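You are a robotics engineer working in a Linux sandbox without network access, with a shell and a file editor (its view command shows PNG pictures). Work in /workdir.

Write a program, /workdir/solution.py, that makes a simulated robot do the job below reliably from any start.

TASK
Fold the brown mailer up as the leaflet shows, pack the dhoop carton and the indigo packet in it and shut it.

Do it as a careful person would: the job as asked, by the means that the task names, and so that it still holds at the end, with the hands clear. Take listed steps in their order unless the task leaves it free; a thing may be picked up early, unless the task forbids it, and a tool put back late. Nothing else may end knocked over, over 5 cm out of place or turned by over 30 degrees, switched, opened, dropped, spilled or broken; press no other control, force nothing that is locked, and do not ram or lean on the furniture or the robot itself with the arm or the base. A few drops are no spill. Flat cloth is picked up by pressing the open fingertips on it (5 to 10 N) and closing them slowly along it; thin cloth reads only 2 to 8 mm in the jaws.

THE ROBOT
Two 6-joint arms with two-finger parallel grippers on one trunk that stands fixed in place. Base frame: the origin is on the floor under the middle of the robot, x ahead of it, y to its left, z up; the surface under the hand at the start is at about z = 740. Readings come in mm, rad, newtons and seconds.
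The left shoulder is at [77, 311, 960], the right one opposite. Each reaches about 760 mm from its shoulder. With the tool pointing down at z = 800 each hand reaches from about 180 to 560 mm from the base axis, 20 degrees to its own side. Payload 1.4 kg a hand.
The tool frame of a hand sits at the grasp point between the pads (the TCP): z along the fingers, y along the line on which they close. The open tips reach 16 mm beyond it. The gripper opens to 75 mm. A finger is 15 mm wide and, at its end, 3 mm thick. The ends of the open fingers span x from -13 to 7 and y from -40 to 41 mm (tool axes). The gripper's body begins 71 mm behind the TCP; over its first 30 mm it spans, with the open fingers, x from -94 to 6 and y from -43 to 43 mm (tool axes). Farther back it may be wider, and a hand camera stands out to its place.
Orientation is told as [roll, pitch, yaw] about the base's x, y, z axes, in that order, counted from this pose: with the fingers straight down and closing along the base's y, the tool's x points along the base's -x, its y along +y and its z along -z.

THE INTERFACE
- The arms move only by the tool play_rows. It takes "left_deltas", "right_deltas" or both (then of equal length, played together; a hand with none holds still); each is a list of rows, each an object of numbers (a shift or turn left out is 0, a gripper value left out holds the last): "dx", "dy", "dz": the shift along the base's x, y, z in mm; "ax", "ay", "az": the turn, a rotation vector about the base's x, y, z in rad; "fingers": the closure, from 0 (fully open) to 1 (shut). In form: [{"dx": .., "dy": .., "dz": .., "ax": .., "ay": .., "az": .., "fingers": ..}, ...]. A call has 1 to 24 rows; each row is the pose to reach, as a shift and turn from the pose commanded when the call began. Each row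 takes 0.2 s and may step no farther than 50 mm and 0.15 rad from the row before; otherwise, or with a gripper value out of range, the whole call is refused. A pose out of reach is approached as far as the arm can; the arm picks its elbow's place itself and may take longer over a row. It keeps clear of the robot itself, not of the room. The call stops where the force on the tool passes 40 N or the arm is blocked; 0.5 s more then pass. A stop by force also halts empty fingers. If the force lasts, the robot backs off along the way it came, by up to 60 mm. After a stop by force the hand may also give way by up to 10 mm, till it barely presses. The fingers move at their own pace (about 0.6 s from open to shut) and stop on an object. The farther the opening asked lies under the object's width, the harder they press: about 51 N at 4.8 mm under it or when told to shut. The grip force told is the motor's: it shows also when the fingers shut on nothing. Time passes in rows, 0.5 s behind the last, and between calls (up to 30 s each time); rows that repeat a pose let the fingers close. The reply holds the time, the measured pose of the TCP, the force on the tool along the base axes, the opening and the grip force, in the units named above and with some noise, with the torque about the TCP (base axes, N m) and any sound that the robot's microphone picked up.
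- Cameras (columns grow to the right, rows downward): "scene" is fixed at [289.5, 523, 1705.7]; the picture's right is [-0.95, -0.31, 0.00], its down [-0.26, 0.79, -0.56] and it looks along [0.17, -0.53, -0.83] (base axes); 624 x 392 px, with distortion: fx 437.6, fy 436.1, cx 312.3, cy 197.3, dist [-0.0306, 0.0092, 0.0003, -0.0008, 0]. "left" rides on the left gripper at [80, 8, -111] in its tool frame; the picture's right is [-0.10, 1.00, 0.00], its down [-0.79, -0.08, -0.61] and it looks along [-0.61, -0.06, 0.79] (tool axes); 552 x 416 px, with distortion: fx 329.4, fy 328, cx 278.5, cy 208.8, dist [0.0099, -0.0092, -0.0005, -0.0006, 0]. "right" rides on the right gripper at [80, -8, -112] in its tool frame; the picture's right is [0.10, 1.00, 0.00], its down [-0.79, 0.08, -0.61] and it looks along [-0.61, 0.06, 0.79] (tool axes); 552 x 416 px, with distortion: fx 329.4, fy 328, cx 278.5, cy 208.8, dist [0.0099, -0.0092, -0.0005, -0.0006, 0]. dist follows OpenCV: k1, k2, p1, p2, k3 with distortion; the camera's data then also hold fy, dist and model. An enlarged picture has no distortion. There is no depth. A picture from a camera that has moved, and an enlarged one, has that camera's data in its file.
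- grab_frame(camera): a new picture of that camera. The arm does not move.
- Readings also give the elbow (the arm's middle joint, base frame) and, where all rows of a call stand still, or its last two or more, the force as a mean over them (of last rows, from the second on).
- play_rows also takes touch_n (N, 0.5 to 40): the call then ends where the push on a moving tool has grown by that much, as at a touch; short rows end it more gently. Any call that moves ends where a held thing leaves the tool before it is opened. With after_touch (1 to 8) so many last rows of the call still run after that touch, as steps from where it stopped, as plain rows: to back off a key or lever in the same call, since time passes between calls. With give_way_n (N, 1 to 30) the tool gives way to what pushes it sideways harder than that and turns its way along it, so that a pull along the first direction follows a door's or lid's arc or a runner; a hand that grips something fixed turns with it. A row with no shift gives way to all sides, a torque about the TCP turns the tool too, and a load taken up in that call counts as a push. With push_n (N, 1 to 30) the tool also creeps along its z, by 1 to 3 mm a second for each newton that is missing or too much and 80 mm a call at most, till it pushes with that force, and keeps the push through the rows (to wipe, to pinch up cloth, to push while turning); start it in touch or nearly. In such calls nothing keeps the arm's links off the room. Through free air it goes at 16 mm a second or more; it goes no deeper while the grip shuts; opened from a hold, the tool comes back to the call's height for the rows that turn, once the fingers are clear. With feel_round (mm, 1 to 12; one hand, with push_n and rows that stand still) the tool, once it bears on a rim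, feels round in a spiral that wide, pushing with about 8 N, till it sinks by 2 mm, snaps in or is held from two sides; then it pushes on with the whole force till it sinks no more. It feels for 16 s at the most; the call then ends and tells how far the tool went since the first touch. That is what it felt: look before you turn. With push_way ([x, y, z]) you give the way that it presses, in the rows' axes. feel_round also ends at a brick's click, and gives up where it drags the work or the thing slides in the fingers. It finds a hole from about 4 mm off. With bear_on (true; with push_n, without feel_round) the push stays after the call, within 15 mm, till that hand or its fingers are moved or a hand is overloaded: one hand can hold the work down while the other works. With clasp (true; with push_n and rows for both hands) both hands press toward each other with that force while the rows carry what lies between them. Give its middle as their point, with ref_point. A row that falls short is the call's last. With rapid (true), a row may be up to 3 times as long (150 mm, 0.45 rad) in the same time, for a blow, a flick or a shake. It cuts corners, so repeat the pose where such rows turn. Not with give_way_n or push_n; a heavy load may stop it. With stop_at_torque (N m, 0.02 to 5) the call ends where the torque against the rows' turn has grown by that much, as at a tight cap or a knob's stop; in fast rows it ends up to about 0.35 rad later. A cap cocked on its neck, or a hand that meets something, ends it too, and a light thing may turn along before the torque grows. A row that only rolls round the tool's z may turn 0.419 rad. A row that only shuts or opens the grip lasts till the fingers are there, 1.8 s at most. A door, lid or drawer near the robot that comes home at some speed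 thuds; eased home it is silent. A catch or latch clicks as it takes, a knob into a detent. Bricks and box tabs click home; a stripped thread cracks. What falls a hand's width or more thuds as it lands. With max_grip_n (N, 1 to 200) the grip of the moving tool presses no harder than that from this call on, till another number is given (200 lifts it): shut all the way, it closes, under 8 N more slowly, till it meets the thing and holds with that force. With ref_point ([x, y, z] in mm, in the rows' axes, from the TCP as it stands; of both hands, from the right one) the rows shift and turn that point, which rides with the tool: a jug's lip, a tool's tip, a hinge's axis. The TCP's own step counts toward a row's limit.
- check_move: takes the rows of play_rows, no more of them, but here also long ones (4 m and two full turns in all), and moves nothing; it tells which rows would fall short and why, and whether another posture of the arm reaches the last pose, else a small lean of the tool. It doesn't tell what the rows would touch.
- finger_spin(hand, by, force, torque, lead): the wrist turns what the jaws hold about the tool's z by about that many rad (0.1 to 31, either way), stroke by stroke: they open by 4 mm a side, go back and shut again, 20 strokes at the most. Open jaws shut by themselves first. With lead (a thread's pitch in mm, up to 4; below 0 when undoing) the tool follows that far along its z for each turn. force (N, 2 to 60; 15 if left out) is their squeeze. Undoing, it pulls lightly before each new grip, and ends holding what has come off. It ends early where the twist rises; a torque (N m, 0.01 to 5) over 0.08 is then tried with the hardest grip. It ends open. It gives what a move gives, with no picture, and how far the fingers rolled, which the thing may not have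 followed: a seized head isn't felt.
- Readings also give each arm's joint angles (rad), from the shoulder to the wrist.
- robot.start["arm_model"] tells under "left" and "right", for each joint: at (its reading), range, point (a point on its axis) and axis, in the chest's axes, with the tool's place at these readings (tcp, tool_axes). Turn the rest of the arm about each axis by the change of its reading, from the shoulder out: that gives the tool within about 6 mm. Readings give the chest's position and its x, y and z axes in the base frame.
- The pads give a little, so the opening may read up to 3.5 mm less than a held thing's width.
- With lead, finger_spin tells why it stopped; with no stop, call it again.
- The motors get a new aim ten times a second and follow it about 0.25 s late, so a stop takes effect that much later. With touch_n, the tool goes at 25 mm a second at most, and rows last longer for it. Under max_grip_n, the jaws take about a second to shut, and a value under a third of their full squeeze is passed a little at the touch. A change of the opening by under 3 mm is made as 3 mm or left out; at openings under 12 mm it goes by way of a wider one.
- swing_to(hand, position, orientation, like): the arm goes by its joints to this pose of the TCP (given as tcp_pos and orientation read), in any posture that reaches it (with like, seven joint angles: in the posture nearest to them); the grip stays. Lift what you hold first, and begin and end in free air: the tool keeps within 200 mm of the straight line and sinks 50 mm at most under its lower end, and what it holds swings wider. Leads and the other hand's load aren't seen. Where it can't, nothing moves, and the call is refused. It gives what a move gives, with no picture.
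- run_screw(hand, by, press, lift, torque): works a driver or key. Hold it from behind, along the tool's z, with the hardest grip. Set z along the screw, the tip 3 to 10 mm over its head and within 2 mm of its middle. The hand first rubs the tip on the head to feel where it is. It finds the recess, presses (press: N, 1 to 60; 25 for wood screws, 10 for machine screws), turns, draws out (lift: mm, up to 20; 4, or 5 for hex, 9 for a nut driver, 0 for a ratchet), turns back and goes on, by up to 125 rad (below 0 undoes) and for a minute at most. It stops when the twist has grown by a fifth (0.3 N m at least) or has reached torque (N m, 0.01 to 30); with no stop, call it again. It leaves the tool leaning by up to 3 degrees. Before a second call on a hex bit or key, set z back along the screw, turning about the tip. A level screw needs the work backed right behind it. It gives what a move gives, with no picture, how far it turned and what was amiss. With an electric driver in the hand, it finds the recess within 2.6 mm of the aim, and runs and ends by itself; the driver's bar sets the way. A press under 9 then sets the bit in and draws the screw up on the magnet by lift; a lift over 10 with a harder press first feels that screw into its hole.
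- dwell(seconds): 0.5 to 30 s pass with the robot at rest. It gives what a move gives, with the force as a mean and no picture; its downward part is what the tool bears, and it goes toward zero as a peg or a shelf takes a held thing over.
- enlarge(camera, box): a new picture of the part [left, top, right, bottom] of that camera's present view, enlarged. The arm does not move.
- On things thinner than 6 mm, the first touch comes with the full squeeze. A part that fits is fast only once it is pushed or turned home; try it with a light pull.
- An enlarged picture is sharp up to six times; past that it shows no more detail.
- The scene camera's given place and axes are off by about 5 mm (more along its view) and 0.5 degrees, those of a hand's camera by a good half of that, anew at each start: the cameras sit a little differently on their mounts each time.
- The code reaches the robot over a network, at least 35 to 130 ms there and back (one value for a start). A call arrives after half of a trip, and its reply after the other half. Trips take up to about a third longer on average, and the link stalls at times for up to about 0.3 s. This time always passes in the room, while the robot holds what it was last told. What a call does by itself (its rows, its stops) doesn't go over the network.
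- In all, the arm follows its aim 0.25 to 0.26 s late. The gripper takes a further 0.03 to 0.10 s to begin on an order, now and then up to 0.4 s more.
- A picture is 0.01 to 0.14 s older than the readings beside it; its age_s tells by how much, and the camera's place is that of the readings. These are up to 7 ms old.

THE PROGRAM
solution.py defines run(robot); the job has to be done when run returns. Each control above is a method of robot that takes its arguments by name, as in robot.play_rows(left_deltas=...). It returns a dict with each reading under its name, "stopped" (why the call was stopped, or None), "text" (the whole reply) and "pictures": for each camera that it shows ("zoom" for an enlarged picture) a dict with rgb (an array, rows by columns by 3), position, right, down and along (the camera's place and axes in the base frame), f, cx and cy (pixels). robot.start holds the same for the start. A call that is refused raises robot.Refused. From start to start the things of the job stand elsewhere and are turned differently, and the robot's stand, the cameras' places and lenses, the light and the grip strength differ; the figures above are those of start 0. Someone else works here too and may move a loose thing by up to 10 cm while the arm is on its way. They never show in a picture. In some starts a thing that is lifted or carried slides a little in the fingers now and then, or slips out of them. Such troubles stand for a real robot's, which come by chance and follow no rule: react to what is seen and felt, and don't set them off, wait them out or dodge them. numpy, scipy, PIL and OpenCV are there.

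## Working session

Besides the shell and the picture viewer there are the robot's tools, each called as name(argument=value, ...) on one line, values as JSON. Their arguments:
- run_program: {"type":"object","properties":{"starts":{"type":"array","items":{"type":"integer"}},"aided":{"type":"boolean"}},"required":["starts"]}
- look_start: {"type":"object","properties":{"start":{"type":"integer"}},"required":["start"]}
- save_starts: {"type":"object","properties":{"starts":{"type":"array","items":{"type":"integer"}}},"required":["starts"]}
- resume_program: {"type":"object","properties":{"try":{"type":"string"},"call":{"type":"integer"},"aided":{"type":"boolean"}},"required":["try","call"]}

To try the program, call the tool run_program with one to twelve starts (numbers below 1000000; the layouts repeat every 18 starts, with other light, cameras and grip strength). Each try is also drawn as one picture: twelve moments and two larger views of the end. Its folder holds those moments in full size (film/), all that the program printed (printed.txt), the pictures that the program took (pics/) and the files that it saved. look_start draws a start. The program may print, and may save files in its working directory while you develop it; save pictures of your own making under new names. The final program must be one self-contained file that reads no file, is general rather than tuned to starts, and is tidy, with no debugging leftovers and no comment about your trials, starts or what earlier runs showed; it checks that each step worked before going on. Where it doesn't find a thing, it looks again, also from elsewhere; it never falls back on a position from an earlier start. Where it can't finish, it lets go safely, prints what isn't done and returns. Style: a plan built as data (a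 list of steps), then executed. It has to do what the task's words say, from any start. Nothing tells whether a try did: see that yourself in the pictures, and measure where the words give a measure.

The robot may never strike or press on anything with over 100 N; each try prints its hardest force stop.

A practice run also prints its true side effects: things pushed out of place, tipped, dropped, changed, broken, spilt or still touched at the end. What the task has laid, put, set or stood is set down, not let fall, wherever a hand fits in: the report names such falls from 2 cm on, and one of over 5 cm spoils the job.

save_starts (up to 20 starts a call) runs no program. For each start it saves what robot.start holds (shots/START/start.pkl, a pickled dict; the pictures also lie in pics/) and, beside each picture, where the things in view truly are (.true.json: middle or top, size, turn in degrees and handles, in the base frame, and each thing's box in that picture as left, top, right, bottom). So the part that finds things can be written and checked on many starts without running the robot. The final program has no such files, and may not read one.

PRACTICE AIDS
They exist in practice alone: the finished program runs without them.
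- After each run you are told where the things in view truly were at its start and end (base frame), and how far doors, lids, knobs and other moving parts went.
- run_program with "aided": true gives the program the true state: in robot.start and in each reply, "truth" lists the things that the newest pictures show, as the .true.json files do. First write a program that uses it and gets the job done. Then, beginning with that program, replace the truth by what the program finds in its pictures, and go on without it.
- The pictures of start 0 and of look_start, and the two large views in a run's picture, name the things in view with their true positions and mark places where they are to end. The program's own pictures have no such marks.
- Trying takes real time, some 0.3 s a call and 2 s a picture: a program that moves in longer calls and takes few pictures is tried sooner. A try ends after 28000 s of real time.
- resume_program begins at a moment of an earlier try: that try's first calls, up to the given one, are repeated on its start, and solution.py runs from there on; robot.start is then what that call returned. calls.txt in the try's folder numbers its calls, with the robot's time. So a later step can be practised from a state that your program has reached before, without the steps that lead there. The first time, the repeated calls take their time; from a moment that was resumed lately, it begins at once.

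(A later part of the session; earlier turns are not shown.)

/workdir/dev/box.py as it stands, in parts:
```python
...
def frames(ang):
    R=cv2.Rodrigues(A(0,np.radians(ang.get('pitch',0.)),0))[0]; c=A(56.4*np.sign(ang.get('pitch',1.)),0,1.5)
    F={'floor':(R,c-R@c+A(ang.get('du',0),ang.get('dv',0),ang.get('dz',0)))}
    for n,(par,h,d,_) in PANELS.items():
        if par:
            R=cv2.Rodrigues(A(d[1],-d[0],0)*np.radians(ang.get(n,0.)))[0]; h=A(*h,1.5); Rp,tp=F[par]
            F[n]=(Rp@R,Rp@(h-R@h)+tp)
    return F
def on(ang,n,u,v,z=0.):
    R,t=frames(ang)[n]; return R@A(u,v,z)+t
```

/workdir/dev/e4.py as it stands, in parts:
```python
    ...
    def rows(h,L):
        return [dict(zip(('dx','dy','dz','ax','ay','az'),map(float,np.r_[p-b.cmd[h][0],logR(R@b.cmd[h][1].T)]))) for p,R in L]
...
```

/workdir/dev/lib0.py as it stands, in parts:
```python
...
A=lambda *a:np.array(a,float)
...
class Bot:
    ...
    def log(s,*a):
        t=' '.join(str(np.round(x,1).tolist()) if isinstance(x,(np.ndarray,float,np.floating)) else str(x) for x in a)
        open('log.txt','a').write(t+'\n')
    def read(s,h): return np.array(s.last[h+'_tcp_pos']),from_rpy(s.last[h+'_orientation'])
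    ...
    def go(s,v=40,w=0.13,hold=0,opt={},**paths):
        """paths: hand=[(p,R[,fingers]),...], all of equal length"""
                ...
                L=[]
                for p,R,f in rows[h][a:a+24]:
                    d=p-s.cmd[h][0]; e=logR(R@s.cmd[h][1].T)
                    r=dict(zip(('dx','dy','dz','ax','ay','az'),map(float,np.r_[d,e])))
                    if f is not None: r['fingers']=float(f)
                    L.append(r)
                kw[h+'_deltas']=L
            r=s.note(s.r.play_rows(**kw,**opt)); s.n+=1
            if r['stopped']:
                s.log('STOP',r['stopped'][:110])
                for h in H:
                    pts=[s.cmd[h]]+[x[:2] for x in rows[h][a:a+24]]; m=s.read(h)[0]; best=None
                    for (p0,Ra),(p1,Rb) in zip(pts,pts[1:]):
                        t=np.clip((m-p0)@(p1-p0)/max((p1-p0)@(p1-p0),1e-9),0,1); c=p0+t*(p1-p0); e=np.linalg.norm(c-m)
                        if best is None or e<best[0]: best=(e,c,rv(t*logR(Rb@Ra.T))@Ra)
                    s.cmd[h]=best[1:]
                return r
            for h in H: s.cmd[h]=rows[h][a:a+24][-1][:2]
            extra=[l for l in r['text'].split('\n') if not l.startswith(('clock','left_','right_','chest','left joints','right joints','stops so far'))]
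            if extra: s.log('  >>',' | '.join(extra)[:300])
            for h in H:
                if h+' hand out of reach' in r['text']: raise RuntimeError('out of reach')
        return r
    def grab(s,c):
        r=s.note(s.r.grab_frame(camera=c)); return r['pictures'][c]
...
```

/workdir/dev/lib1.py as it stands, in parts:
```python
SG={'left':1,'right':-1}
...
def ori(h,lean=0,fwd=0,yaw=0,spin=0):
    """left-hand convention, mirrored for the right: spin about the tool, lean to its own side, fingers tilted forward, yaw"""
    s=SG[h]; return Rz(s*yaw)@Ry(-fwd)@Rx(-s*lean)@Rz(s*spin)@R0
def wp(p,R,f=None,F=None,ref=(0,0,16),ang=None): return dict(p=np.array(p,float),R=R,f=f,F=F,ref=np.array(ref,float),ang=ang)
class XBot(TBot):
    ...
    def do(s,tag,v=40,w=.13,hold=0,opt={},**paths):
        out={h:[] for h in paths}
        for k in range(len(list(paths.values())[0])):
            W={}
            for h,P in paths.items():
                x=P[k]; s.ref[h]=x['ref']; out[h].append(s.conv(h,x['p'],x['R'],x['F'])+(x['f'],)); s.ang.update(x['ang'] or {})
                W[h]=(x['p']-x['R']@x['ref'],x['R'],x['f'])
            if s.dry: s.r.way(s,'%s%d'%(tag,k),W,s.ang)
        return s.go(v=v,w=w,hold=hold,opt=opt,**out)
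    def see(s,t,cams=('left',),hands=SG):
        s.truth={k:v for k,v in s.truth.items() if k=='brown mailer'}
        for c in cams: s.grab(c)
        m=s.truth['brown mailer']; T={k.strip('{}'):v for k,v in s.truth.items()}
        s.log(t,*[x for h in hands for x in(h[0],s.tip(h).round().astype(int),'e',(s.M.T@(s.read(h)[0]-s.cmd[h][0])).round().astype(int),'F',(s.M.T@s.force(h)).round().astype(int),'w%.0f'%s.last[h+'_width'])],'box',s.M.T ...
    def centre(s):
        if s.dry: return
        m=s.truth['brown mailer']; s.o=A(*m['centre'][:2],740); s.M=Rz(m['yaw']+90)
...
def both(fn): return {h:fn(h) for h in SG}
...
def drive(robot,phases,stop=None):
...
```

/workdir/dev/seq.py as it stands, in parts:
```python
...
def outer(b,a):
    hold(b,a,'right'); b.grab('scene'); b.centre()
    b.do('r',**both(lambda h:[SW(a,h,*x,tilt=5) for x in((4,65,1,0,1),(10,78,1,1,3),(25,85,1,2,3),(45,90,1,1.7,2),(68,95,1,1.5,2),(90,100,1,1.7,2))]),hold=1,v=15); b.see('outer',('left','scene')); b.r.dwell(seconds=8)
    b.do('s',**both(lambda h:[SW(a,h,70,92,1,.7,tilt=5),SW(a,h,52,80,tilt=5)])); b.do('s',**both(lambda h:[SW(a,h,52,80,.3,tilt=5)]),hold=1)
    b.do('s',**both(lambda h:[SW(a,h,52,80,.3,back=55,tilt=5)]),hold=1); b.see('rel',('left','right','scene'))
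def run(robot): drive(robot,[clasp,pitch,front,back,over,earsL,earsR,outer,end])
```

```bash
cd /workdir; sed -i 's/(25,85,1,2,3),(45,90,1,1.7,2),(68,95,1,1.5,2),(90,100,1,1.7,2))/(25,82,1,2,3),(45,84,1,1.7,2),(68,86,1,1.5,2),(90,86,1,1.7,2))/; s/SW(a,h,70,92,1,.7,tilt=5)/SW(a,h,70,84,1,.7,tilt=5)/' dev/seq.py; ./mk seq runs/033:earsL; cat dev/dry.py dev/geo.py
```

```text
== earsL
  a1 l fing+/left lid wing -1
  a0 l body/left lid wing -1
  b0 l fing+/left lid wing 4
== earsR
  a1 r fing-/right lid wing -1
  a0 r body/right lid wing -1
  b0 r fing-/right lid wing 4
== outer
  r0 l fing+/left inner wall -1
  r2 l fing+/left inner wall -1
  r3 l fing-/left inner wall -1
== end
calls 65
import sys,os,json; sys.path.insert(0,'/workdir/dev')
from geo import *
n=sys.argv[1]; st=pickle.load(open(f'/workdir/shots/{n}/start.pkl','rb')); st['truth']=json.load(open(f'/workdir/shots/{n}/pics/000_scene.true.json'))['things']
show=sys.argv[2:]; ims=[]
class Fake:
    Refused=Exception; dry=True
    def __init__(s):
        s.start=st; s.r=dict(st); s.K={h:Kin(st['arm_model'][h],A(0,0,960.2)) for h in('left','right')}; s.q={h:s.K[h].at for h in s.K}; s.n=0; s.w={h:75 for h in s.K}; s.T={}; s.tag=''
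    def way(s,b,tag,W,ang):
        """W: hand -> (p,R,fingers) true tool pose in the box frame"""
        s.tag=tag
        for h,(p,R,f) in W.items():
            if f is not None: s.w[h]=75*(1-f)
            s.T[h]=(p,R,s.w[h])
        msg=[]
        for h in s.T:
            c=[x for x in clear(*s.T[h],ang) if x[0]<4][:2]
            if c: msg.append(h[0]+' '+', '.join('%s/%s %.0f'%(g,n,d) for d,g,n in c))
        if len(s.T)==2:
            from scipy.spatial import cKDTree
            P=[cl(w)[0]@R.T+p for p,R,w in s.T.values()]; d=cKDTree(P[0]).query(P[1])[0].min()
            if d<25: msg.append('hands %.0f'%d)
        if msg: print(' ',tag,' | '.join(msg))
        if tag in show: ims.append(draw(list(s.T.values()),ang)); cv2.putText(ims[-1],tag,(5,15),0,.5,(0,0,0))
    def play_rows(s,**k):
        s.n+=1; H=[h for h in s.K if h+'_deltas' in k]; base={h:(np.array(s.r[h+'_tcp_pos']),from_rpy(s.r[h+'_orientation'])) for h in H}; s.r=dict(s.r); w=[1e9,0,1e9,1e9,None,None]
        for i in range(len(k[H[0]+'_deltas'])):
            for h in H:
                d=k[h+'_deltas'][i]; p=base[h][0]+[d.get(x,0) for x in('dx','dy','dz')]; R=rv([d.get(x,0) for x in('ax','ay','az')])@base[h][1]
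                s.q[h],e=s.K[h].ik(p,R,s.q[h]); w[1]=max(w[1],e); s.r[h+'_tcp_pos']=p; s.r[h+'_orientation']=to_rpy(R); s.r[h+'_joint angles']=np.insert(s.q[h],2,0)
                m=np.degrees(np.minimum(s.q[h]-s.K[h].rng[:,0],s.K[h].rng[:,1]-s.q[h]))
                if m.min()<w[3]: w[3]=m.min(); w[5]=h[0]+'j%d'%(m.argmin()+1)
            (a,ra,ga),(c,rc,gc)=[spheres(s.K[h],s.q[h]) for h in s.K]; D=np.linalg.norm(a[:,None]-c[None],axis=2)-ra[:,None]-rc[None]
            if D.min()<w[0]: w[0]=D.min(); i,j=np.unravel_index(D.argmin(),D.shape); w[4]=(int(ga[i]),int(gc[j]))
            for a,r in((a,ra),(c,rc)):
                d=np.stack([a[:,0]-164,np.maximum(a[:,2]-862,781-a[:,2])],1); w[2]=min(w[2],(np.linalg.norm(np.maximum(d,0),axis=1)+np.minimum(d.max(1),0)-r).min())
        if w[0]<15 or w[1]>1 or w[2]<8 or w[3]<3: print('call',s.n,s.tag,'arms %.0f ik %.0f body %.0f lim %.0f'%tuple(w[:4]),*w[4:])
        return s.r
    def place(s,cmd):
        for h,(p,R) in cmd.items():
            s.r[h+'_tcp_pos']=p; s.r[h+'_orientation']=to_rpy(R)
            az=np.arctan2(p[1]-(300 if h=='left' else -300),p[0]-60); s.q[h]=s.K[h].ik(p,R,A(az,1.2,1.2,.8,0,0))[0]; s.r[h+'_joint angles']=np.insert(s.q[h],2,0)
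    def dwell(s,**k): s.n+=1; return s.r
    def grab_frame(s,camera): s.n+=1; return {'pictures':st['pictures'],'truth':st['truth']}
    def enlarge(s,camera,box): s.n+=1; return {'pictures':{'zoom':st['pictures'][camera]}}
os.makedirs('/tmp/dry',exist_ok=True); os.chdir('/tmp/dry'); open('log.txt','w')
g={}; exec(open('/workdir/solution.py').read(),g); f=Fake(); g['run'](f); print('calls',f.n); os.system('grep IK log.txt | head -5')
if ims: cv2.imwrite('/tmp/a.png',np.vstack(ims))
import sys; sys.path.insert(0,'/workdir/dev')
from lib0 import *
exec(open('/workdir/dev/box.py').read())
from fitcol import spheres
ZS=[16,8,0,-10,-20,-30,-40,-47,-54]; XL=np.interp(ZS,[-54,-50,-40,-20,0,16],[-94,-80,-60,-39,-21,-6]); TH=np.interp(ZS,[-54,-47,-40,-20,-10,0,16],[30,29,25,14,9.5,6,2])
def cloud(w):
    P=[];G=[]
    for s in(1,-1):
        for z,xl,th in zip(ZS,XL,TH):
            for x in np.linspace(xl,6,max(2,int((6-xl)/8))):
                for y in np.linspace(0,th,2+int(th/12)): P.append((x,s*(w/2+y),z)); G.append(('tip' if z>=0 else 'fing')+'+-'[s<0])
    def box(x0,x1,y0,y1,z0,z1,g,st=11):
        for x in np.linspace(x0,x1,2+int((x1-x0)/st)):
            for y in np.linspace(y0,y1,2+int((y1-y0)/st)):
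                for z in(z0,z1): P.append((x,y,z)); G.append(g)
    box(-94,6,-30-w/2,30+w/2,-68,-58,'plate'); box(-90,2,-45,45,-88,-70,'body'); box(67,93,-20,20,-130,-106,'cam'); box(-15,70,-10,10,-125,-116,'stalk')
    for z in range(-100,-200,-15):
        for a in np.arange(12)*np.pi/6: P.append((-44.6+31*np.cos(a),31*np.sin(a),z)); G.append('motor')
    return np.array(P),np.array(G)
_c={}
def cl(w):
    w=round(w/5)*5
    if w not in _c: _c[w]=cloud(w)
    return _c[w]
def pdist(P,poly):
    a=np.array(poly,float); b=np.roll(a,-1,0); d=b-a; q=P[:,None,:2]-a[None]
    t=np.clip((q*d).sum(2)/(d*d).sum(1),0,1); e=np.linalg.norm(q-t[...,None]*d,axis=2).min(1)
    c=((a[:,1]>P[:,1:2])!=(b[:,1]>P[:,1:2]))&(P[:,:1]<a[:,0]+(P[:,1:2]-a[:,1])*d[:,0]/np.where(d[:,1]==0,1e-9,d[:,1]))
    e[c.sum(1)%2==1]=0
    return e,P[:,2]-1.5
def clear(p,R,w,ang,skip=('tip',)):
    """least distance of the gripper (box frame) from each panel: list of (d,part,panel)"""
    P,G=cl(w); k=np.array([not g.startswith(skip) for g in G]); P=P[k]@R.T+p; G=G[k]; out=[]
    for n,(Rn,t) in frames(ang).items():
        e,z=pdist((P-t)@Rn,PANELS[n][3]); d=np.hypot(e,z)-1.5
        if w<5 and abs(Rn[:,2]@R[:,1])>.95 and abs((p-t)@Rn[:,2]-1.5)<3: d[np.char.startswith(G,'fing')]=99
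        i=d.argmin(); out.append((d[i],G[i],n))
    i=P[:,2].argmin(); out.append((P[i,2],G[i],'table'))
    return sorted(out)
def draw(items,ang,views=((-60,25),(0,0),(-90,0)),sc=1.1,size=(420,420)):
    ims=[]
    for az,el in views:
        a,e=np.radians([az,el]); f=A(np.cos(a)*np.cos(e),np.sin(a)*np.cos(e),-np.sin(e)); r=np.cross(f,A(0,0,1)) if el<89 else A(0,-1,0); r/=np.linalg.norm(r); d=np.cross(f,r)
        im=np.full((size[1],size[0],3),255,np.uint8); pr=lambda P:np.round(np.stack([(P-A(20,0,100))@r,(P-A(20,0,100))@d],-1)*sc+A(*size)/2).astype(np.int32)
        for n,(R,t) in frames(ang).items(): cv2.polylines(im,[pr(np.c_[PANELS[n][3],np.full(len(PANELS[n][3]),1.5)]@R.T+t)],True,(40,90,160),1,cv2.LINE_AA)
        for (p,R,w),c in zip(items,((200,0,0),(0,150,0))):
            for x in pr(cl(w)[0]@R.T+p): cv2.circle(im,tuple(map(int,x)),1,c,-1)
        ims.append(im)
    return np.hstack(ims)resume runs/033_start5 67
```

resume_program(try="runs/033_start5", call=67, aided=true)

```text
start 5: the program ran to its end; ended at 252 s after 65 calls; force stops 0; side effects: none; picture: runs/034_start5/film.png
truly, at the start (base frame, mm): brown mailer middle [393.0, 37.0, 741.0], turned -84.0 degrees; dhoop carton middle [391.0, 367.0, 749.0], turned 173.0 degrees; brown mailer inside top [397.0, 37.0, 743.0], turned -84.0 degrees; indigo packet middle [427.0, -303.0, 751.0], turned -109.0 degrees; brown mailer left wall top middle [376.0, 198.0, 741.0], turned to 0.0 degrees (shut 90.0, open 0.0); brown mailer left inner wall middle [373.0, 233.0, 741.0], turned to 0.0 degrees (shut 90.0, open 0.0); brown mailer left outer wall middle [380.0, 162.0, 741.0], turned to -0.0 degrees (shut 90.0, open 0.0); brown mailer left front ear middle [294.0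, 142.0, 741.0], turned to -0.0 degrees (shut 90.0, open 0.0); brown mailer right front ear middle [317.0, -86.0, 741.0], turned to -0.0 degrees (shut 90.0, open 0.0); brown mailer left back ear middle [468.0, 160.0, 741.0], turned to 0.0 degrees (shut 90.0, open 0.0); brown mailer front wall middle [304.0, 28.0, 741.0], turned to 0.0 degrees (shut 90.0, open 0.0); brown mailer right outer wall middle [406.0, -88.0, 741.0], turned to -0.0 degrees (shut 90.0, open 0.0); brown mailer right wall top middle [409.0, -124.0, 741.0], turned to 0.0 degrees (shut 90.0, open 0.0); brown mailer right inner wall middle [413.0, -159.0, 741.0], turned to 0.0 degrees (shut 90.0, open 0.0); brown mailer back wall middle [481.0, 46.0, 741.0], turned to -0.0 degrees (shut 90.0, open 0.0); brown mailer left lid wing middle [558.0, 161.0, 741.0], turned to 0.0 degrees (shut 90.0, open 0.0)
truly, at the end (base frame, mm): brown mailer middle [387.0, 1.0, 741.0], turned -88.0 degrees; dhoop carton middle [391.0, 367.0, 749.0], turned 173.0 degrees; brown mailer inside top [391.0, 1.0, 743.0], turned -88.0 degrees; indigo packet middle [427.0, -303.0, 751.0], turned -109.0 degrees; brown mailer left inner wall middle [381.0, 154.0, 823.0], turned to 29.9 degrees (shut 90.0, open 0.0); brown mailer right inner wall middle [392.0, -150.0, 824.0], turned to 26.6 degrees (shut 90.0, open 0.0); brown mailer left wall top middle [381.0, 143.0, 789.0], turned to 1.3 degrees (shut 90.0, open 0.0); brown mailer right wall top middle [392.0, -139.0, 791.0], turned to 1.3 degrees (shut 90.0, open 0.0); brown mailer left outer wall middle [382.0, 118.0, 764.0], turned to 44.3 degrees (shut 90.0, open 0.0); brown mailer left lid wing middle [495.0, 111.0, 839.0], turned to -1.4 degrees (shut 90.0, open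 0.0); brown mailer right outer wall middle [391.0, -115.0, 765.0], turned to 46.5 degrees (shut 90.0, open 0.0); brown mailer left back ear middle [421.0, 94.0, 777.0], turned to 86.4 degrees (shut 90.0, open 0.0); brown mailer right front ear middle [355.0, -92.0, 775.0], turned to 86.1 degrees (shut 90.0, open 0.0); brown mailer left front ear middle [348.0, 91.0, 775.0], turned to 86.6 degrees (shut 90.0, open 0.0); brown mailer right back ear middle [428.0, -89.0, 777.0], turned to 86.7 degrees (shut 90.0, open 0.0); brown mailer right lid wing middle [503.0, -101.0, 840.0], turned to -0.4 degrees (shut 90.0, open 0.0)
truly, parts that move: brown mailer left wall top turns from 90 (shut) to 0 (open) degrees: 0 at the start, -3.6 to 3.6 on the way, 1.3 at the end; brown mailer left inner wall turns from 90 (shut) to 0 (open) degrees: 0 at the start, 0 to 47.4 on the way, 29.9 at the end; brown mailer left outer wall turns from 90 (shut) to 0 (open) degrees: -0 at the start, -2.4 to 80.8 on the way, 44.3 at the end; brown mailer left front ear turns from 90 (shut) to 0 (open) degrees: -0 at the start, -1 to 145.2 on the way, 86.6 at the end; brown mailer right front ear turns from 90 (shut) to 0 (open) degrees: -0 at the start, -1.2 to 144.5 on the way, 86.1 at the end; brown mailer left back ear turns from 90 (shut) to 0 (open) degrees: 0 at the start, -20.7 to 144.9 on the way, 86.4 at the end; brown mailer front wall turns from 90 (shut) to 0 (open) degrees: 0 at the start, 0 to 85.3 on the way, 84.6 at the end; brown mailer right outer wall turns from 90 (shut) to 0 (open) degrees: -0 at the start, -1.7 to 84.2 on the way, 46.5 at the end
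```

```bash
cd /workdir; ./lg
```

```text
/workdir/runs/034_start5
== earsL
at be l [65, 130, 50] e [1, 4, 2] F [0, 1, 1] w30 r [-1, -191, 35] e [2, 5, 7] F [1, -1, 2] w2 box [0.0, 0.0, 2.0] -88.0 0 B=68 lfe=-1 lbe=-8 lw=-2 li=33 rfe=-1 rbe=-8 rt=1 ri=47
be l [37, 59, 53] e [-4, -1, 3] F [-2, 2, 1] w2 r [-1, -191, 34] e [3, 5, 7] F [2, 0, 1] w2 box [2.0, -0.1, 2.0] -88.0 0 F=82 B=84 L=-40 lfe=-1 lbe=145 lw=-2 rfe=-1 rbe=-8 ro=-1 rt=2 ri=47
rel l [0, 94, 116] e [0, 2, -2] F [1, -1, 0] w30 r [-1, -191, 34] e [3, 5, 7] F [-1, 0, 1] w2 box [2.0, -0.1, 2.0] -88.0 0 B=80 lfe=-1 lbe=86 lw=-2 li=33 rfe=-1 rbe=-8 rt=2 ri=47
fe l [-41, 58, 53] e [0, -2, 2] F [1, -1, 0] w2 r [-1, -191, 34] e [3, 5, 7] F [0, 0, 1] w2 box [2.0, -0.1, 2.0] -88.0 0 F=85 B=79 lfe=145 lbe=86 li=33 rfe=-1 rbe=-8 rt=2 ri=46
rel l [0, 202, 171] e [0, 2, 1] F [-1, 0, 0] w34 r [-1, -191, 34] e [2, 5, 7] F [0, 0, 2] w2 box [2.0, -0.1, 2.0] -88.0 0 lfe=87 lbe=86 lw=-2 li=33 rfe=-1 rbe=-8 rw=1 rt=2 ri=47
== earsR
at be l [-2, 194, 35] e [1, -1, 7] F [1, 1, 2] w2 r [65, -127, 53] e [1, -1, 5] F [-1, 0, 0] w28 box [0.0, 0.0, 2.0] -88.0 0 B=75 lfe=87 lbe=86 lt=2 li=47 rfe=-1 rbe=-6 rt=1 ri=35
be l [-2, 194, 35] e [1, -1, 7] F [0, 1, 1] w2 r [41, -55, 56] e [0, 5, 6] F [-2, -1, 2] w2 box [0.0, 0.0, 3.0] -88.0 1 F=83 B=85 L=-40 lfe=87 lbe=86 lo=-2 lt=4 li=47 rfe=-1 rbe=145
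rel l [-2, 194, 35] e [1, -2, 7] F [0, 1, 2] w2 r [-1, -90, 114] e [0, 2, -3] F [1, 1, 0] w30 box [-0.0, -1.0, 2.0] -88.0 0 F=83 lfe=87 lbe=86 lt=2 li=47 rfe=-1 rbe=87 rt=1 ri=35
fe l [-3, 194, 35] e [0, -2, 7] F [0, 1, 1] w2 r [-37, -57, 54] e [4, 3, 3] F [0, 1, 1] w2 box [-1.0, -1.0, 2.0] -88.0 0 F=85 B=80 lfe=87 lbe=86 lo=-2 lt=3 li=47 rfe=144 rbe=87 rt=1 ri=35
rel l [-3, 194, 35] e [0, -2, 7] F [0, 0, 2] w2 r [1, -199, 172] e [1, 1, 2] F [-1, 0, -1] w34 box [-2.0, -0.9, 2.0] -88.0 0 lfe=87 lbe=86 lw=-2 lt=2 li=47 rfe=86 rbe=87 rt=1 ri=35
== outer
outer l [-4, 104, 118] e [-3, 16, 6] F [-2, 3, 3] w2 r [0, -100, 120] e [1, -12, 7] F [-3, -4, 4] w2 box [-3.1, -1.9, 2.0] -88.0 1 lfe=88 lbe=87 lw=-2 lo=80 lt=-4 li=11 rfe=88 rbe=88 ro=84 rt=-4 ri=8
rel l [-4, 152, 149] e [1, -2, -4] F [0, 0, -1] w53 r [-4, -154, 151] e [1, 0, -3] F [-2, 0, -2] w53 box [-2.1, -1.9, 1.0] -88.0 0 lfe=87 lbe=86 lw=-1 lo=44 lt=1 li=30 rfe=86 rbe=87 ro=46 rt=1 ri=27
== end
132 252.1 s grab_frame
```

```bash
cd /workdir; ls runs/034_start5/pics | tail -6; cat dev/mont.py; python3 dev/mont.py 2 1 $(ls runs/034_start5/pics/*.png | tail -4)
```

```text
152_left.json
152_left.png
153_right.json
153_right.png
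154_scene.json
154_scene.png
import sys,cv2,numpy as np,os
# usage: mont.py cols scale files...
c=int(sys.argv[1]); s=float(sys.argv[2]); F=sys.argv[3:]
I=[cv2.imread(f) for f in F]
w=max(i.shape[1] for i in I); h=max(i.shape[0] for i in I)
W=np.zeros((h*((len(I)+c-1)//c),w*c,3),'u1')
for k,i in enumerate(I):
    cv2.putText(i,os.path.basename(F[k])[:-4],(4,16),0,0.55,(0,255,255),1)
    W[(k//c)*h:(k//c)*h+i.shape[0],(k%c)*w:(k%c)*w+i.shape[1]]=i
cv2.imwrite('/tmp/a.png',cv2.resize(W,None,fx=s,fy=s,interpolation=cv2.INTER_AREA if s<1 else cv2.INTER_CUBIC))
```

View /tmp/a.png

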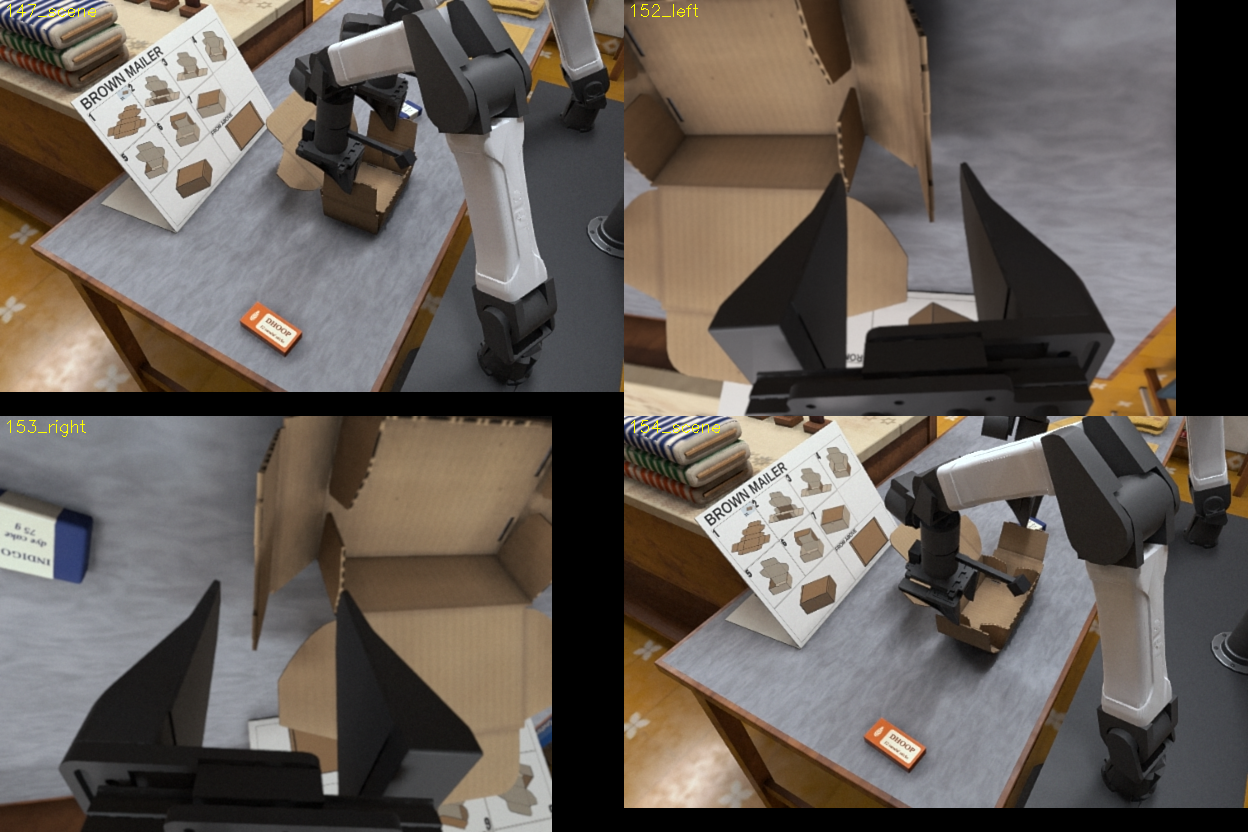

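```bash
cd /workdir; python3 - <<'E'
s=open('dev/seq.py').read()
s=s.replace("def run(robot): drive(robot,[clasp,pitch,front,back,over,earsL,earsR,outer,end])",'''def RL(a,h,o,t,i,lean,w,F=0,r=46,gap=0,u=-8,fwd=12,Fz=0):
    k=h[0]; s=SG[h]; g=a(**{k+'o':o,k+'t':t,k+'i':i}); R,_=frames(g)[h+' inner wall']
    return wp(on(g,h+' inner wall',u,s*(165.1+r),-gap),ori(h,lean,fwd),1-w/75,F*R[:,2]+A(0,0,-Fz),(0,-s*(w/2+1),16),g)
def roll(b,a):
    b.grab('scene'); b.centre()
    b.do('a',**both(lambda h:[wp((-8,SG[h]*190,165),ori(h,30,12),.2),RL(a,h,45,0,29,35,60,gap=22),RL(a,h,45,0,29,35,60,gap=3)]),v=25)
    b.do('b',**both(lambda h:[RL(a,h,*x) for x in((60,0,29,35,60,.7),(75,0,29,35,60,1),(88,0,30,35,60,1.3),(89,0,50,35,60,1.5),(89,0,70,33,60,1.7),(89,0,90,30,60,2))]),v=12,hold=1); b.see('90',('left','right','scene'))
    b.do('c',**both(lambda h:[RL(a,h,*x) for x in((89,0,105,25,54,2),(89,0,120,20,47,2.2),(89,0,132,15,40,2.4),(89,0,143,10,33,2.5))]),v=6,hold=1); b.see('143',('left','right','scene'))
    b.do('d',**both(lambda h:[RL(a,h,*x) for x in((89,30,125,7,26,2),(89,60,105,4,19,2))]),v=6,hold=1); b.see('165',('left','right','scene'))
    b.do('e',**both(lambda h:[dict(RL(a,h,90,90,90,2,10,0),f=1)]),v=6,hold=4,opt=dict(max_grip_n=15)); b.see('shut',('left','right','scene'))
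    b.do('f',**both(lambda h:[dict(RL(a,h,90,90,90,2,10,0,Fz=8),f=1)]),v=6,hold=3,opt=dict(max_grip_n=40)); b.see('down',('left','right','scene'))
    b.do('g',**both(lambda h:[dict(RL(a,h,90,90,90,2,10,0),f=1),dict(RL(a,h,90,90,90,2,10,0),f=.6)]),v=6,hold=3); b.see('open',('left','right','scene'))
    b.do('h',**both(lambda h:[wp((-8,SG[h]*92,110),ori(h,2,12),.6),wp((-8,SG[h]*140,200),ori(h,15,0),.6)]),v=25,hold=1); b.see('away',('left','right','scene'))
def run(robot): drive(robot,[clasp,pitch,front,back,over,earsL,earsR,outer,roll,end])''')
open('dev/seq.py','w').write(s)
E
./mk seq runs/034:roll b5 c3 e0
```

```text
== roll
  b5 l fing-/left inner wall -1
  c0 l fing-/left inner wall -1
  c1 l fing-/left inner wall -1
  c2 l fing-/left inner wall -1
  c3 l fing-/left inner wall -1
  d0 l fing-/left inner wall -1 | r fing-/right outer wall 3
  d1 l fing-/left inner wall -1, fing+/left outer wall 2 | r fing-/right outer wall 1, fing-/right wall top 2
  e0 l fing-/left inner wall -1 | r fing+/right wall top -1, fing+/right inner wall -0
  f0 l fing-/left inner wall -1 | r fing+/right wall top -1, fing+/right inner wall -0
  g0 l fing-/left inner wall -1 | r fing+/right wall top -1, fing+/right inner wall -0
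  g1 l fing-/left inner wall -1
== end
calls 30resume runs/034_start5 132
```

View /tmp/a.png

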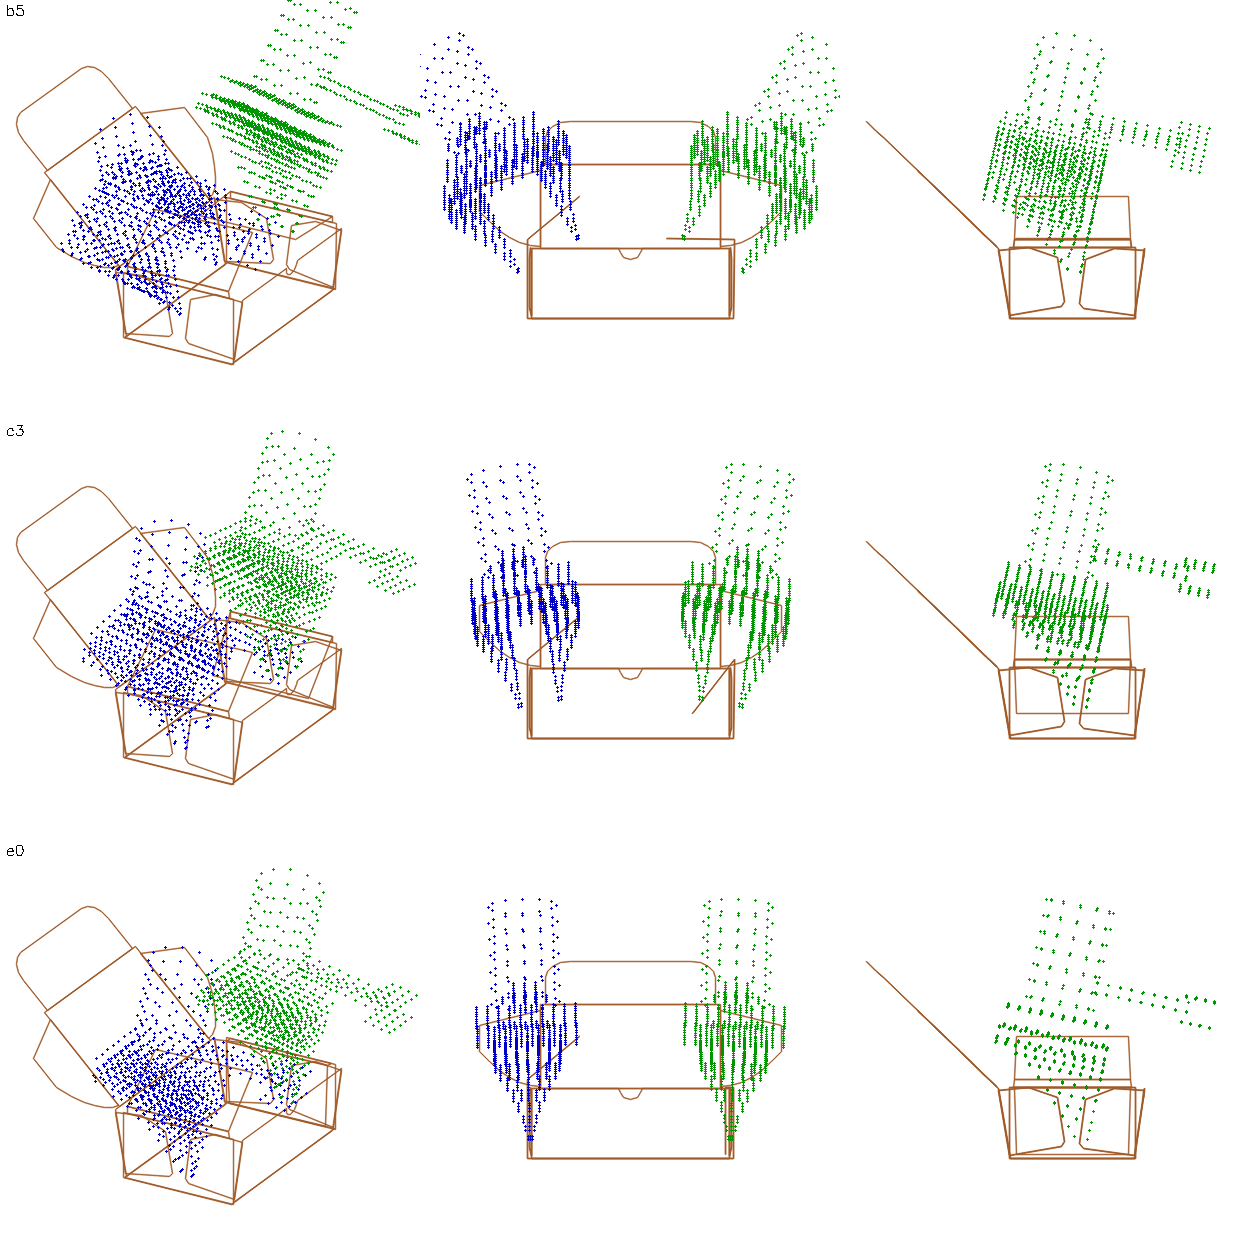

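resume_program(try="runs/034_start5", call=132, aided=true)

```text
start 5: the program crashed; ended at 265 s after 15 calls; force stops 0; side effects: order box right side is still touched; order box right inner is still touched; order box left side is still touched; order box left inner is still touched; picture: runs/035_start5/film.png
truly, at the start (base frame, mm): brown mailer middle [393.0, 37.0, 741.0], turned -84.0 degrees; dhoop carton middle [391.0, 367.0, 749.0], turned 173.0 degrees; brown mailer inside top [397.0, 37.0, 743.0], turned -84.0 degrees; indigo packet middle [427.0, -303.0, 751.0], turned -109.0 degrees; brown mailer left wall top middle [376.0, 198.0, 741.0], turned to 0.0 degrees (shut 90.0, open 0.0); brown mailer left inner wall middle [373.0, 233.0, 741.0], turned to 0.0 degrees (shut 90.0, open 0.0); brown mailer left outer wall middle [380.0, 162.0, 741.0], turned to -0.0 degrees (shut 90.0, open 0.0); brown mailer left front ear middle [294.0, 142.0, 741.0], turned to -0.0 degrees (shut 90.0, open 0.0); brown mailer right front ear middle [317.0, -86.0, 741.0], turned to -0.0 degrees (shut 90.0, open 0.0); brown mailer left back ear middle [468.0, 160.0, 741.0], turned to 0.0 degrees (shut 90.0, open 0.0); brown mailer front wall middle [304.0, 28.0, 741.0], turned to 0.0 degrees (shut 90.0, open 0.0); brown mailer right outer wall middle [406.0, -88.0, 741.0], turned to -0.0 degrees (shut 90.0, open 0.0); brown mailer right wall top middle [409.0, -124.0, 741.0], turned to 0.0 degrees (shut 90.0, open 0.0); brown mailer right inner wall middle [413.0, -159.0, 741.0], turned to 0.0 degrees (shut 90.0, open 0.0); brown mailer back wall middle [481.0, 46.0, 741.0], turned to -0.0 degrees (shut 90.0, open 0.0); brown mailer left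 lid wing middle [558.0, 161.0, 741.0], turned to 0.0 degrees (shut 90.0, open 0.0)
truly, at the end (base frame, mm): brown mailer middle [391.0, -7.0, 742.0], turned -89.0 degrees; dhoop carton middle [391.0, 367.0, 749.0], turned 173.0 degrees; brown mailer inside top [395.0, -7.0, 743.0], turned -89.0 degrees; indigo packet middle [427.0, -303.0, 751.0], turned -109.0 degrees; brown mailer left wall top middle [389.0, 84.0, 810.0], turned to 18.5 degrees (shut 90.0, open 0.0); brown mailer right inner wall middle [393.0, -87.0, 781.0], turned to 126.1 degrees (shut 90.0, open 0.0); brown mailer left inner wall middle [390.0, 67.0, 785.0], turned to 130.9 degrees (shut 90.0, open 0.0); brown mailer right outer wall middle [393.0, -100.0, 774.0], turned to 90.4 degrees (shut 90.0, open 0.0); brown mailer right wall top middle [393.0, -98.0, 809.0], turned to 36.1 degrees (shut 90.0, open 0.0); brown mailer right front ear middle [357.0, -98.0, 776.0], turned to 90.1 degrees (shut 90.0, open 0.0); brown mailer left outer wall middle [389.0, 86.0, 774.0], turned to 90.4 degrees (shut 90.0, open 0.0); brown mailer left front ear middle [354.0, 82.0, 776.0], turned to 90.2 degrees (shut 90.0, open 0.0); brown mailer left back ear middle [427.0, 83.0, 777.0], turned to 90.0 degrees (shut 90.0, open 0.0); brown mailer right back ear middle [430.0, -97.0, 777.0], turned to 89.9 degrees (shut 90.0, open 0.0); brown mailer front wall middle [331.0, -9.0, 773.0], turned to 82.7 degrees (shut 90.0, open 0.0); brown mailer back wall middle [453.0, -6.0, 774.0], turned to 79.9 degrees (shut 90.0, open 0.0)
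truly, parts that move: brown mailer left wall top turns from 90 (shut) to 0 (open) degrees: 0 at the start, -3.6 to 18.5 on the way, 18.5 at the end; brown mailer left inner wall turns from 90 (shut) to 0 (open) degrees: 0 at the start, 0 to 131.8 on the way, 130.9 at the end; brown mailer left outer wall turns from 90 (shut) to 0 (open) degrees: -0 at the start, -2.4 to 90.4 on the way, 90.4 at the end; brown mailer left front ear turns from 90 (shut) to 0 (open) degrees: -0 at the start, -1 to 145.2 on the way, 90.2 at the end; brown mailer right front ear turns from 90 (shut) to 0 (open) degrees: -0 at the start, -1.2 to 144.5 on the way, 90.1 at the end; brown mailer left back ear turns from 90 (shut) to 0 (open) degrees: 0 at the start, -8.4 to 144.9 on the way, 90 at the end; brown mailer front wall turns from 90 (shut) to 0 (open) degrees: 0 at the start, 0 to 85.3 on the way, 82.7 at the end; brown mailer right outer wall turns from 90 (shut) to 0 (open) degrees: -0 at the start, -1.5 to 90.4 on the way, 90.4 at the end
Traceback (most recent call last):
  File "solution.py", line 354, in run
    def run(robot): drive(robot,[clasp,pitch,front,back,over,earsL,earsR,outer,roll,end])
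                    ~~~~~^^^^^^^^^^^^^^^^^^^^^^^^^^^^^^^^^^^^^^^^^^^^^^^^^^^^^^^^^^^^^^^^
  File "solution.py", line 250, in drive
    f(b,lambda **k:ang_(b,**k))
    ~^^^^^^^^^^^^^^^^^^^^^^^^^^
  File "solution.py", line 350, in roll
    b.do('e',**both(lambda h:[dict(RL(a,h,90,90,90,2,10,0),f=1)]),v=6,hold=4,opt=dict(max_grip_n=15)); b.see('shut',('left','right','scene'))
    ~~~~^^^^^^^^^^^^^^^^^^^^^^^^^^^^^^^^^^^^^^^^^^^^^^^^^^^^^^^^^^^^^^^^^^^^^^^^^^^^^^^^^^^^^^^^^^^^^
  File "solution.py", line 194, in do
    return s.go(v=v,w=w,hold=hold,opt=opt,**out)
           ~~~~^^^^^^^^^^^^^^^^^^^^^^^^^^^^^^^^^
  File "solution.py", line 99, in go
    if h+' hand out of reach' in r['text']: raise RuntimeError('out of reach')
                                            ^^^^^^^^^^^^^^^^^^^^^^^^^^^^^^^^^^
RuntimeError: out of reach
```

```bash
cd /workdir; ./lg; d=$(ls -d runs/* | tail -1); python3 dev/mont.py 3 .75 $(ls $d/pics/*_left.png | tail -7 | head -3) $(ls $d/pics/*_left.png | tail -2) $(ls $d/pics/*_scene.png | tail -1)
```

```text
/workdir/runs/035_start5
== roll
90 l [-8, 50, 77] e [3, -5, 8] F [-2, 0, 4] w60 r [-10, -48, 78] e [2, 5, 9] F [-1, -1, 2] w60 box [-1.0, -1.0, 1.0] -88.0 0 F=83 B=78 lfe=89 lbe=88 lw=-1 lo=86 lt=12 li=81 rfe=89 rbe=89 ro=89 rt=12 ri=78
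STOP stopped in row 8 (left hand): the held thing left the tool; the commanded pose is now the measured one
143 l [1, 54, 62] e [10, -15, 6] F [0, 0, 1] w34 r [-6, -64, 42] e [4, 5, -3] F [0, 0, 0] w33 box [3.7, -8.1, 1.0] -90.0 0 F=83 B=80 lfe=90 lbe=90 lo=90 lt=9 li=123 rfe=90 rbe=90 ro=90 rt=9 ri=132
STOP stopped in row 5 (left hand): the arm was blocked (arm near the other arm); the commanded pose is now the meas
165 l [2, 62, 46] e [9, -18, -6] F [2, -1, 0] w26 r [-4, -75, 36] e [5, 5, -3] F [2, 1, 0] w27 box [2.7, -8.1, 1.0] -89.0 0 F=83 B=80 lfe=90 lbe=90 lo=90 lt=12 li=132 rfe=90 rbe=90 ro=90 rt=26 ri=129
  >> left hand out of reach, approached as far as the arm can: row 2 (row 2: the arm would meet the other arm; short by 7.0 mm and 0.087 rad) | right hand out of reach, approached as far as the arm can: row 2 (row 2: the arm would meet the other arm; short by 3.0 mm and 0.052 rad)
147 264.5 s play_rows
```

View /tmp/a.png

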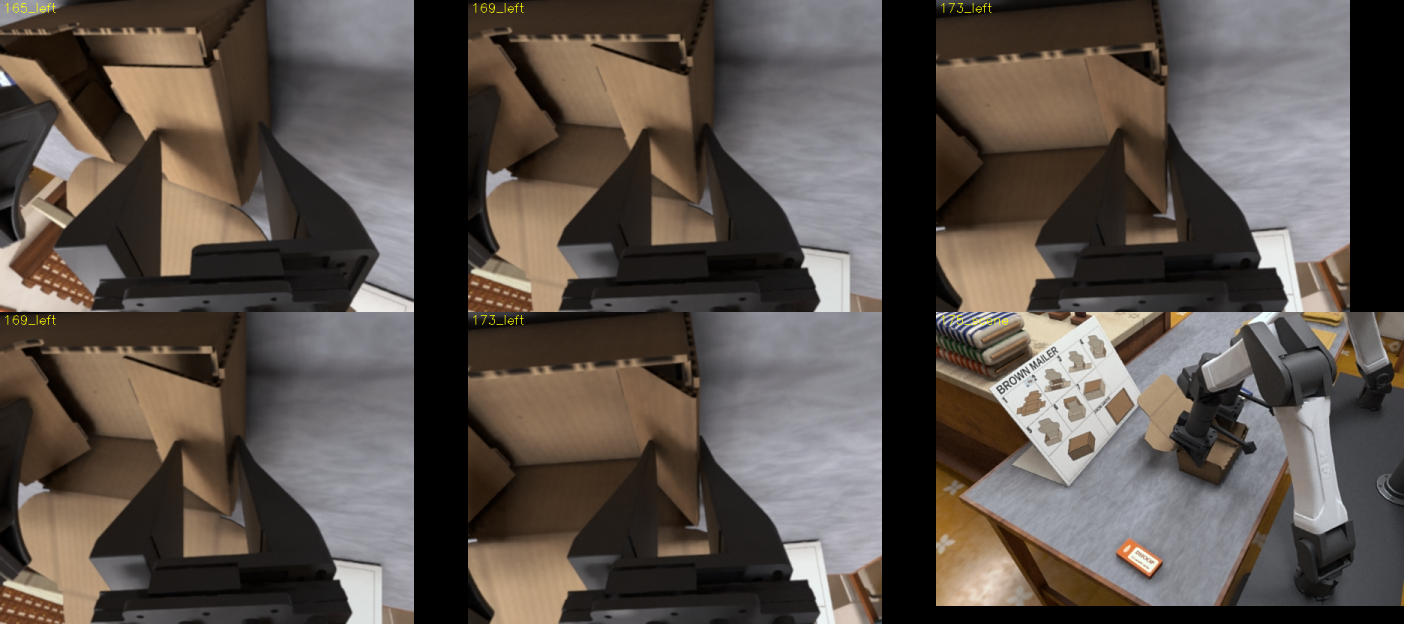

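```bash
cd /workdir; ls runs/035_start5; tail -14 runs/035_start5/calls.txt | cut -c1-400; grep -h "STOP" runs/*/log.txt | cut -c1-130 | sort | uniq -c | sort -rn | head -20; cat dev/fitcol.py | head -40
```

```text
calls.txt
film
film.png
log.txt
pics
printed.txt
solution.py
state.pkl
134 254.4 s play_rows
135 258.4 s play_rows
136 258.5 s grab_frame
137 258.6 s grab_frame
138 258.7 s grab_frame
139 261.3 s play_rows
140 261.4 s grab_frame
141 261.5 s grab_frame
142 261.6 s grab_frame
143 263.2 s play_rows
144 263.3 s grab_frame
145 263.4 s grab_frame
146 263.5 s grab_frame
147 264.5 s play_rows
      1 STOP stopped in row 8 (left hand): the held thing left the tool; the commanded pose is now the measured one
      1 STOP stopped in row 5 (left hand): the arm was blocked (arm near the other arm); the commanded pose is now the meas
      1 STOP stopped in row 3 (left hand): the force on the tool passed its limit at 40 N (the readings are from after the 
import sys,re; sys.path.insert(0,'dev')
from lib0 import *
from scipy.optimize import least_squares
np.set_printoptions(suppress=True,linewidth=200,precision=1)
def first(t,key):
    m=re.search(r'\(row (\d+): ([^;]*); short by ([\d.]+)',t)
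    return (int(m[1]),float(m[3])) if m and key in m[2] else None
def spheres(k,q):
    p,R,P,X,F=k.chain(q); T=lambda *a:p+R@A(*a)
    ax=X[4]; w=T(-44.6,0,-166)   # j5 axis meets the tool axis
    ax=ax*np.sign((P[4]-w)@ax)
    G=[([T(0,0,10),T(-4,0,-2)],7),([T(-12,0,-22),T(-30,0,-30)],15),([T(-20,0,-55),T(-45,0,-55),T(-70,0,-60)],24),
       ([T(x,y,-76) for x in(-10,-45,-80) for y in(-28,0,28)],16),([T(-44.6,0,z) for z in(-100,-125,-150,-175)],31),
       ([T(80,0,-118)],16),([T(x,0,-120) for x in(0,20,40,60)],6),([w+ax*45,w+ax*65],32),
       ([P[3],(P[3]+w+ax*55)/2+ax*20],38),([P[3]+(P[2]-P[3])*t for t in(.15,.3,.45,.6,.8)],36)]
    return np.array([c for g,r in G for c in g]),np.array([r for g,r in G for c in g],float),np.array([i for i,(g,r) in enumerate(G) for c in g])
if __name__=='__main__':
    o,m,q0=pickle.load(open('dev/probe_arm.pkl','rb')); K={h:Kin(m[h],A(0,0,960.2)) for h in m}; D=[]
    for L,qr,t in o:
        f=first(t,'other arm')
        if not f or f[0]<2: continue
        p,R=L[f[0]-1]; q,e=K['left'].ik(p+A(0,min(f[1],14),0),R,q0['left'])
        if e>1: continue
        a,ra,ga=spheres(K['left'],q); c,rc,gc=spheres(K['right'],qr); D.append(np.linalg.norm(a[:,None]-c[None],axis=2)-ra[:,None]-rc[None])
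    D=np.array(D); print(len(D),len(o)); mn=D.reshape(len(D),-1); print('raw',np.percentile(mn.min(1),[2,10,25,50,75,90,98]))
    i=mn.argmin(1); A_,B_=ga[i//len(ga)],ga[i%len(ga)]
    for g in range(10): s=(A_==g)|(B_==g); print(g,s.sum(),np.percentile(mn.min(1)[s],[10,50,90]) if s.any() else '')
    r=least_squares(lambda x:np.r_[(D-x[ga][:,None]-x[ga][None]).reshape(len(D),-1).min(1),(x-5)*.5],np.zeros(10),loss='soft_l1',f_scale=4); print(r.x,np.percentile(r.fun[:-10],[2,10,25,50,75,90,98]))
    o,m,q0=pickle.load(open('dev/probe_body.pkl','rb')); k=Kin(m['left'],A(0,0,960.2)); out=[]
    for P,t in o[300:]:
        f=first(t,'body')
        if not f or f[0]<2: continue
        p,R=P['left'][f[0]-1]; q,e=k.ik(p+A(min(f[1],11),0,0),R,q0['left']); a,ra,ga=spheres(k,q); out.append((a,ra))
    def sd(x,a,ra):
        d=np.stack([a[:,0]-x[0],np.maximum(a[:,2]-x[2],x[1]-a[:,2])],1); return (np.linalg.norm(np.maximum(d,0),axis=1)+np.minimum(d.max(1),0)-ra).min()
    r=least_squares(lambda x:[sd(x,*s) for s in out],[150,880,920],loss='soft_l1',f_scale=3); print(len(out),r.x,np.percentile(r.fun,[2,10,25,50,75,90,98]))
```

```bash
cd /workdir; python3 - <<'E'
s=open('dev/lib0.py').read()
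old=s[s.index("            if r['stopped']:"):s.index("            for h in H: s.cmd[h]=rows[h][a:a+24][-1][:2]")]
new='''            if r['stopped']:
                s.log('STOP',r['stopped']); s.log(' | '.join(l for l in r['text'].split('\\n') if not l.startswith(('clock','left_','right_','chest','left joints','right joints','stops so far'))))
                for h in H: s.cmd[h]=s.read(h)
                if 'left the tool' in r['stopped']:
                    k=a+int(r['stopped'].split()[3])
                    return s.go(v=v,w=w,opt=opt,**{h:rows[h][k-1:] for h in H})
                raise RuntimeError(r['stopped'])
'''
open('dev/lib0.py','w').write(s.replace(old,new))
s=open('dev/seq.py').read()
a=s.index("    b.do('c',**both(lambda h:[RL"); e=s.index("def run(robot)")
s=s[:a]+'''    b.do('c',**both(lambda h:[RL(a,h,*x) for x in((89,0,105,26,54,1.5),(89,0,120,22,47,1),(89,5,127,18,40,.5),(89,10,133,15,33,0))]),v=6,hold=1); b.see('143',('left','right','scene'))
def seat(b,a):
    for h in SG:
        b.do('d',**{h:[RL(a,h,*x) for x in((89,30,125,9,26),(89,60,105,4,19))]},v=6,hold=1); b.see('165',(h,'scene'))
        P=lambda f,**k:dict(RL(a,h,90,90,90,0,10,0,**k),f=f)
        b.do('e',**{h:[P(1)]},v=6,hold=4,opt=dict(max_grip_n=15)); b.see('shut',(h,'scene'))
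        b.do('f',**{h:[P(1,Fz=8)]},v=6,hold=3,opt=dict(max_grip_n=40)); b.see('down',(h,'scene'))
        b.do('g',**{h:[P(1),P(.6)]},v=6,hold=3); b.see('open',(h,'scene'))
        b.do('h',**{h:[wp((-8,SG[h]*92,110),ori(h,2,12),.6),wp((-8,SG[h]*180,200),ori(h,15,0),.6)]},v=25,hold=1); b.see('away',(h,'scene'))
def run(robot): drive(robot,[clasp,pitch,front,back,over,earsL,earsR,outer,roll,seat,end])
'''
open('dev/seq.py','w').write(s)
s=open('dev/lib1.py').read()
s=s.replace("s.ang.update(x['ang'] or {})","s.ang.update({n:v for n,v in (x['ang'] or {}).items() if a0.get(n) is not v})").replace("            W={}\n","            W={}; a0=dict(s.ang)\n")
open('dev/lib1.py','w').write(s)
E
./mk seq runs/034:roll
```

```text
== roll
  b4 r fing-/right inner wall -1
  b5 l fing-/left inner wall -1
  c1 l fing-/left inner wall -1
  c3 l fing-/left inner wall -1
== seat
  d1 l fing+/left outer wall 1, fing+/left wall top 2
  e0 l fing+/left wall top -1, fing-/left inner wall 1
  f0 l fing+/left wall top -1, fing-/left inner wall 1
  g0 l fing+/left wall top -1, fing-/left inner wall 1
  d1 r fing-/right outer wall 1, fing-/right wall top 2
  e0 r fing+/right wall top -1, fing+/right inner wall 1
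  f0 r fing+/right wall top -1, fing+/right inner wall 1
  g0 r fing+/right wall top -1, fing+/right inner wall 1
== end
calls 40resume runs/034_start5 132
```

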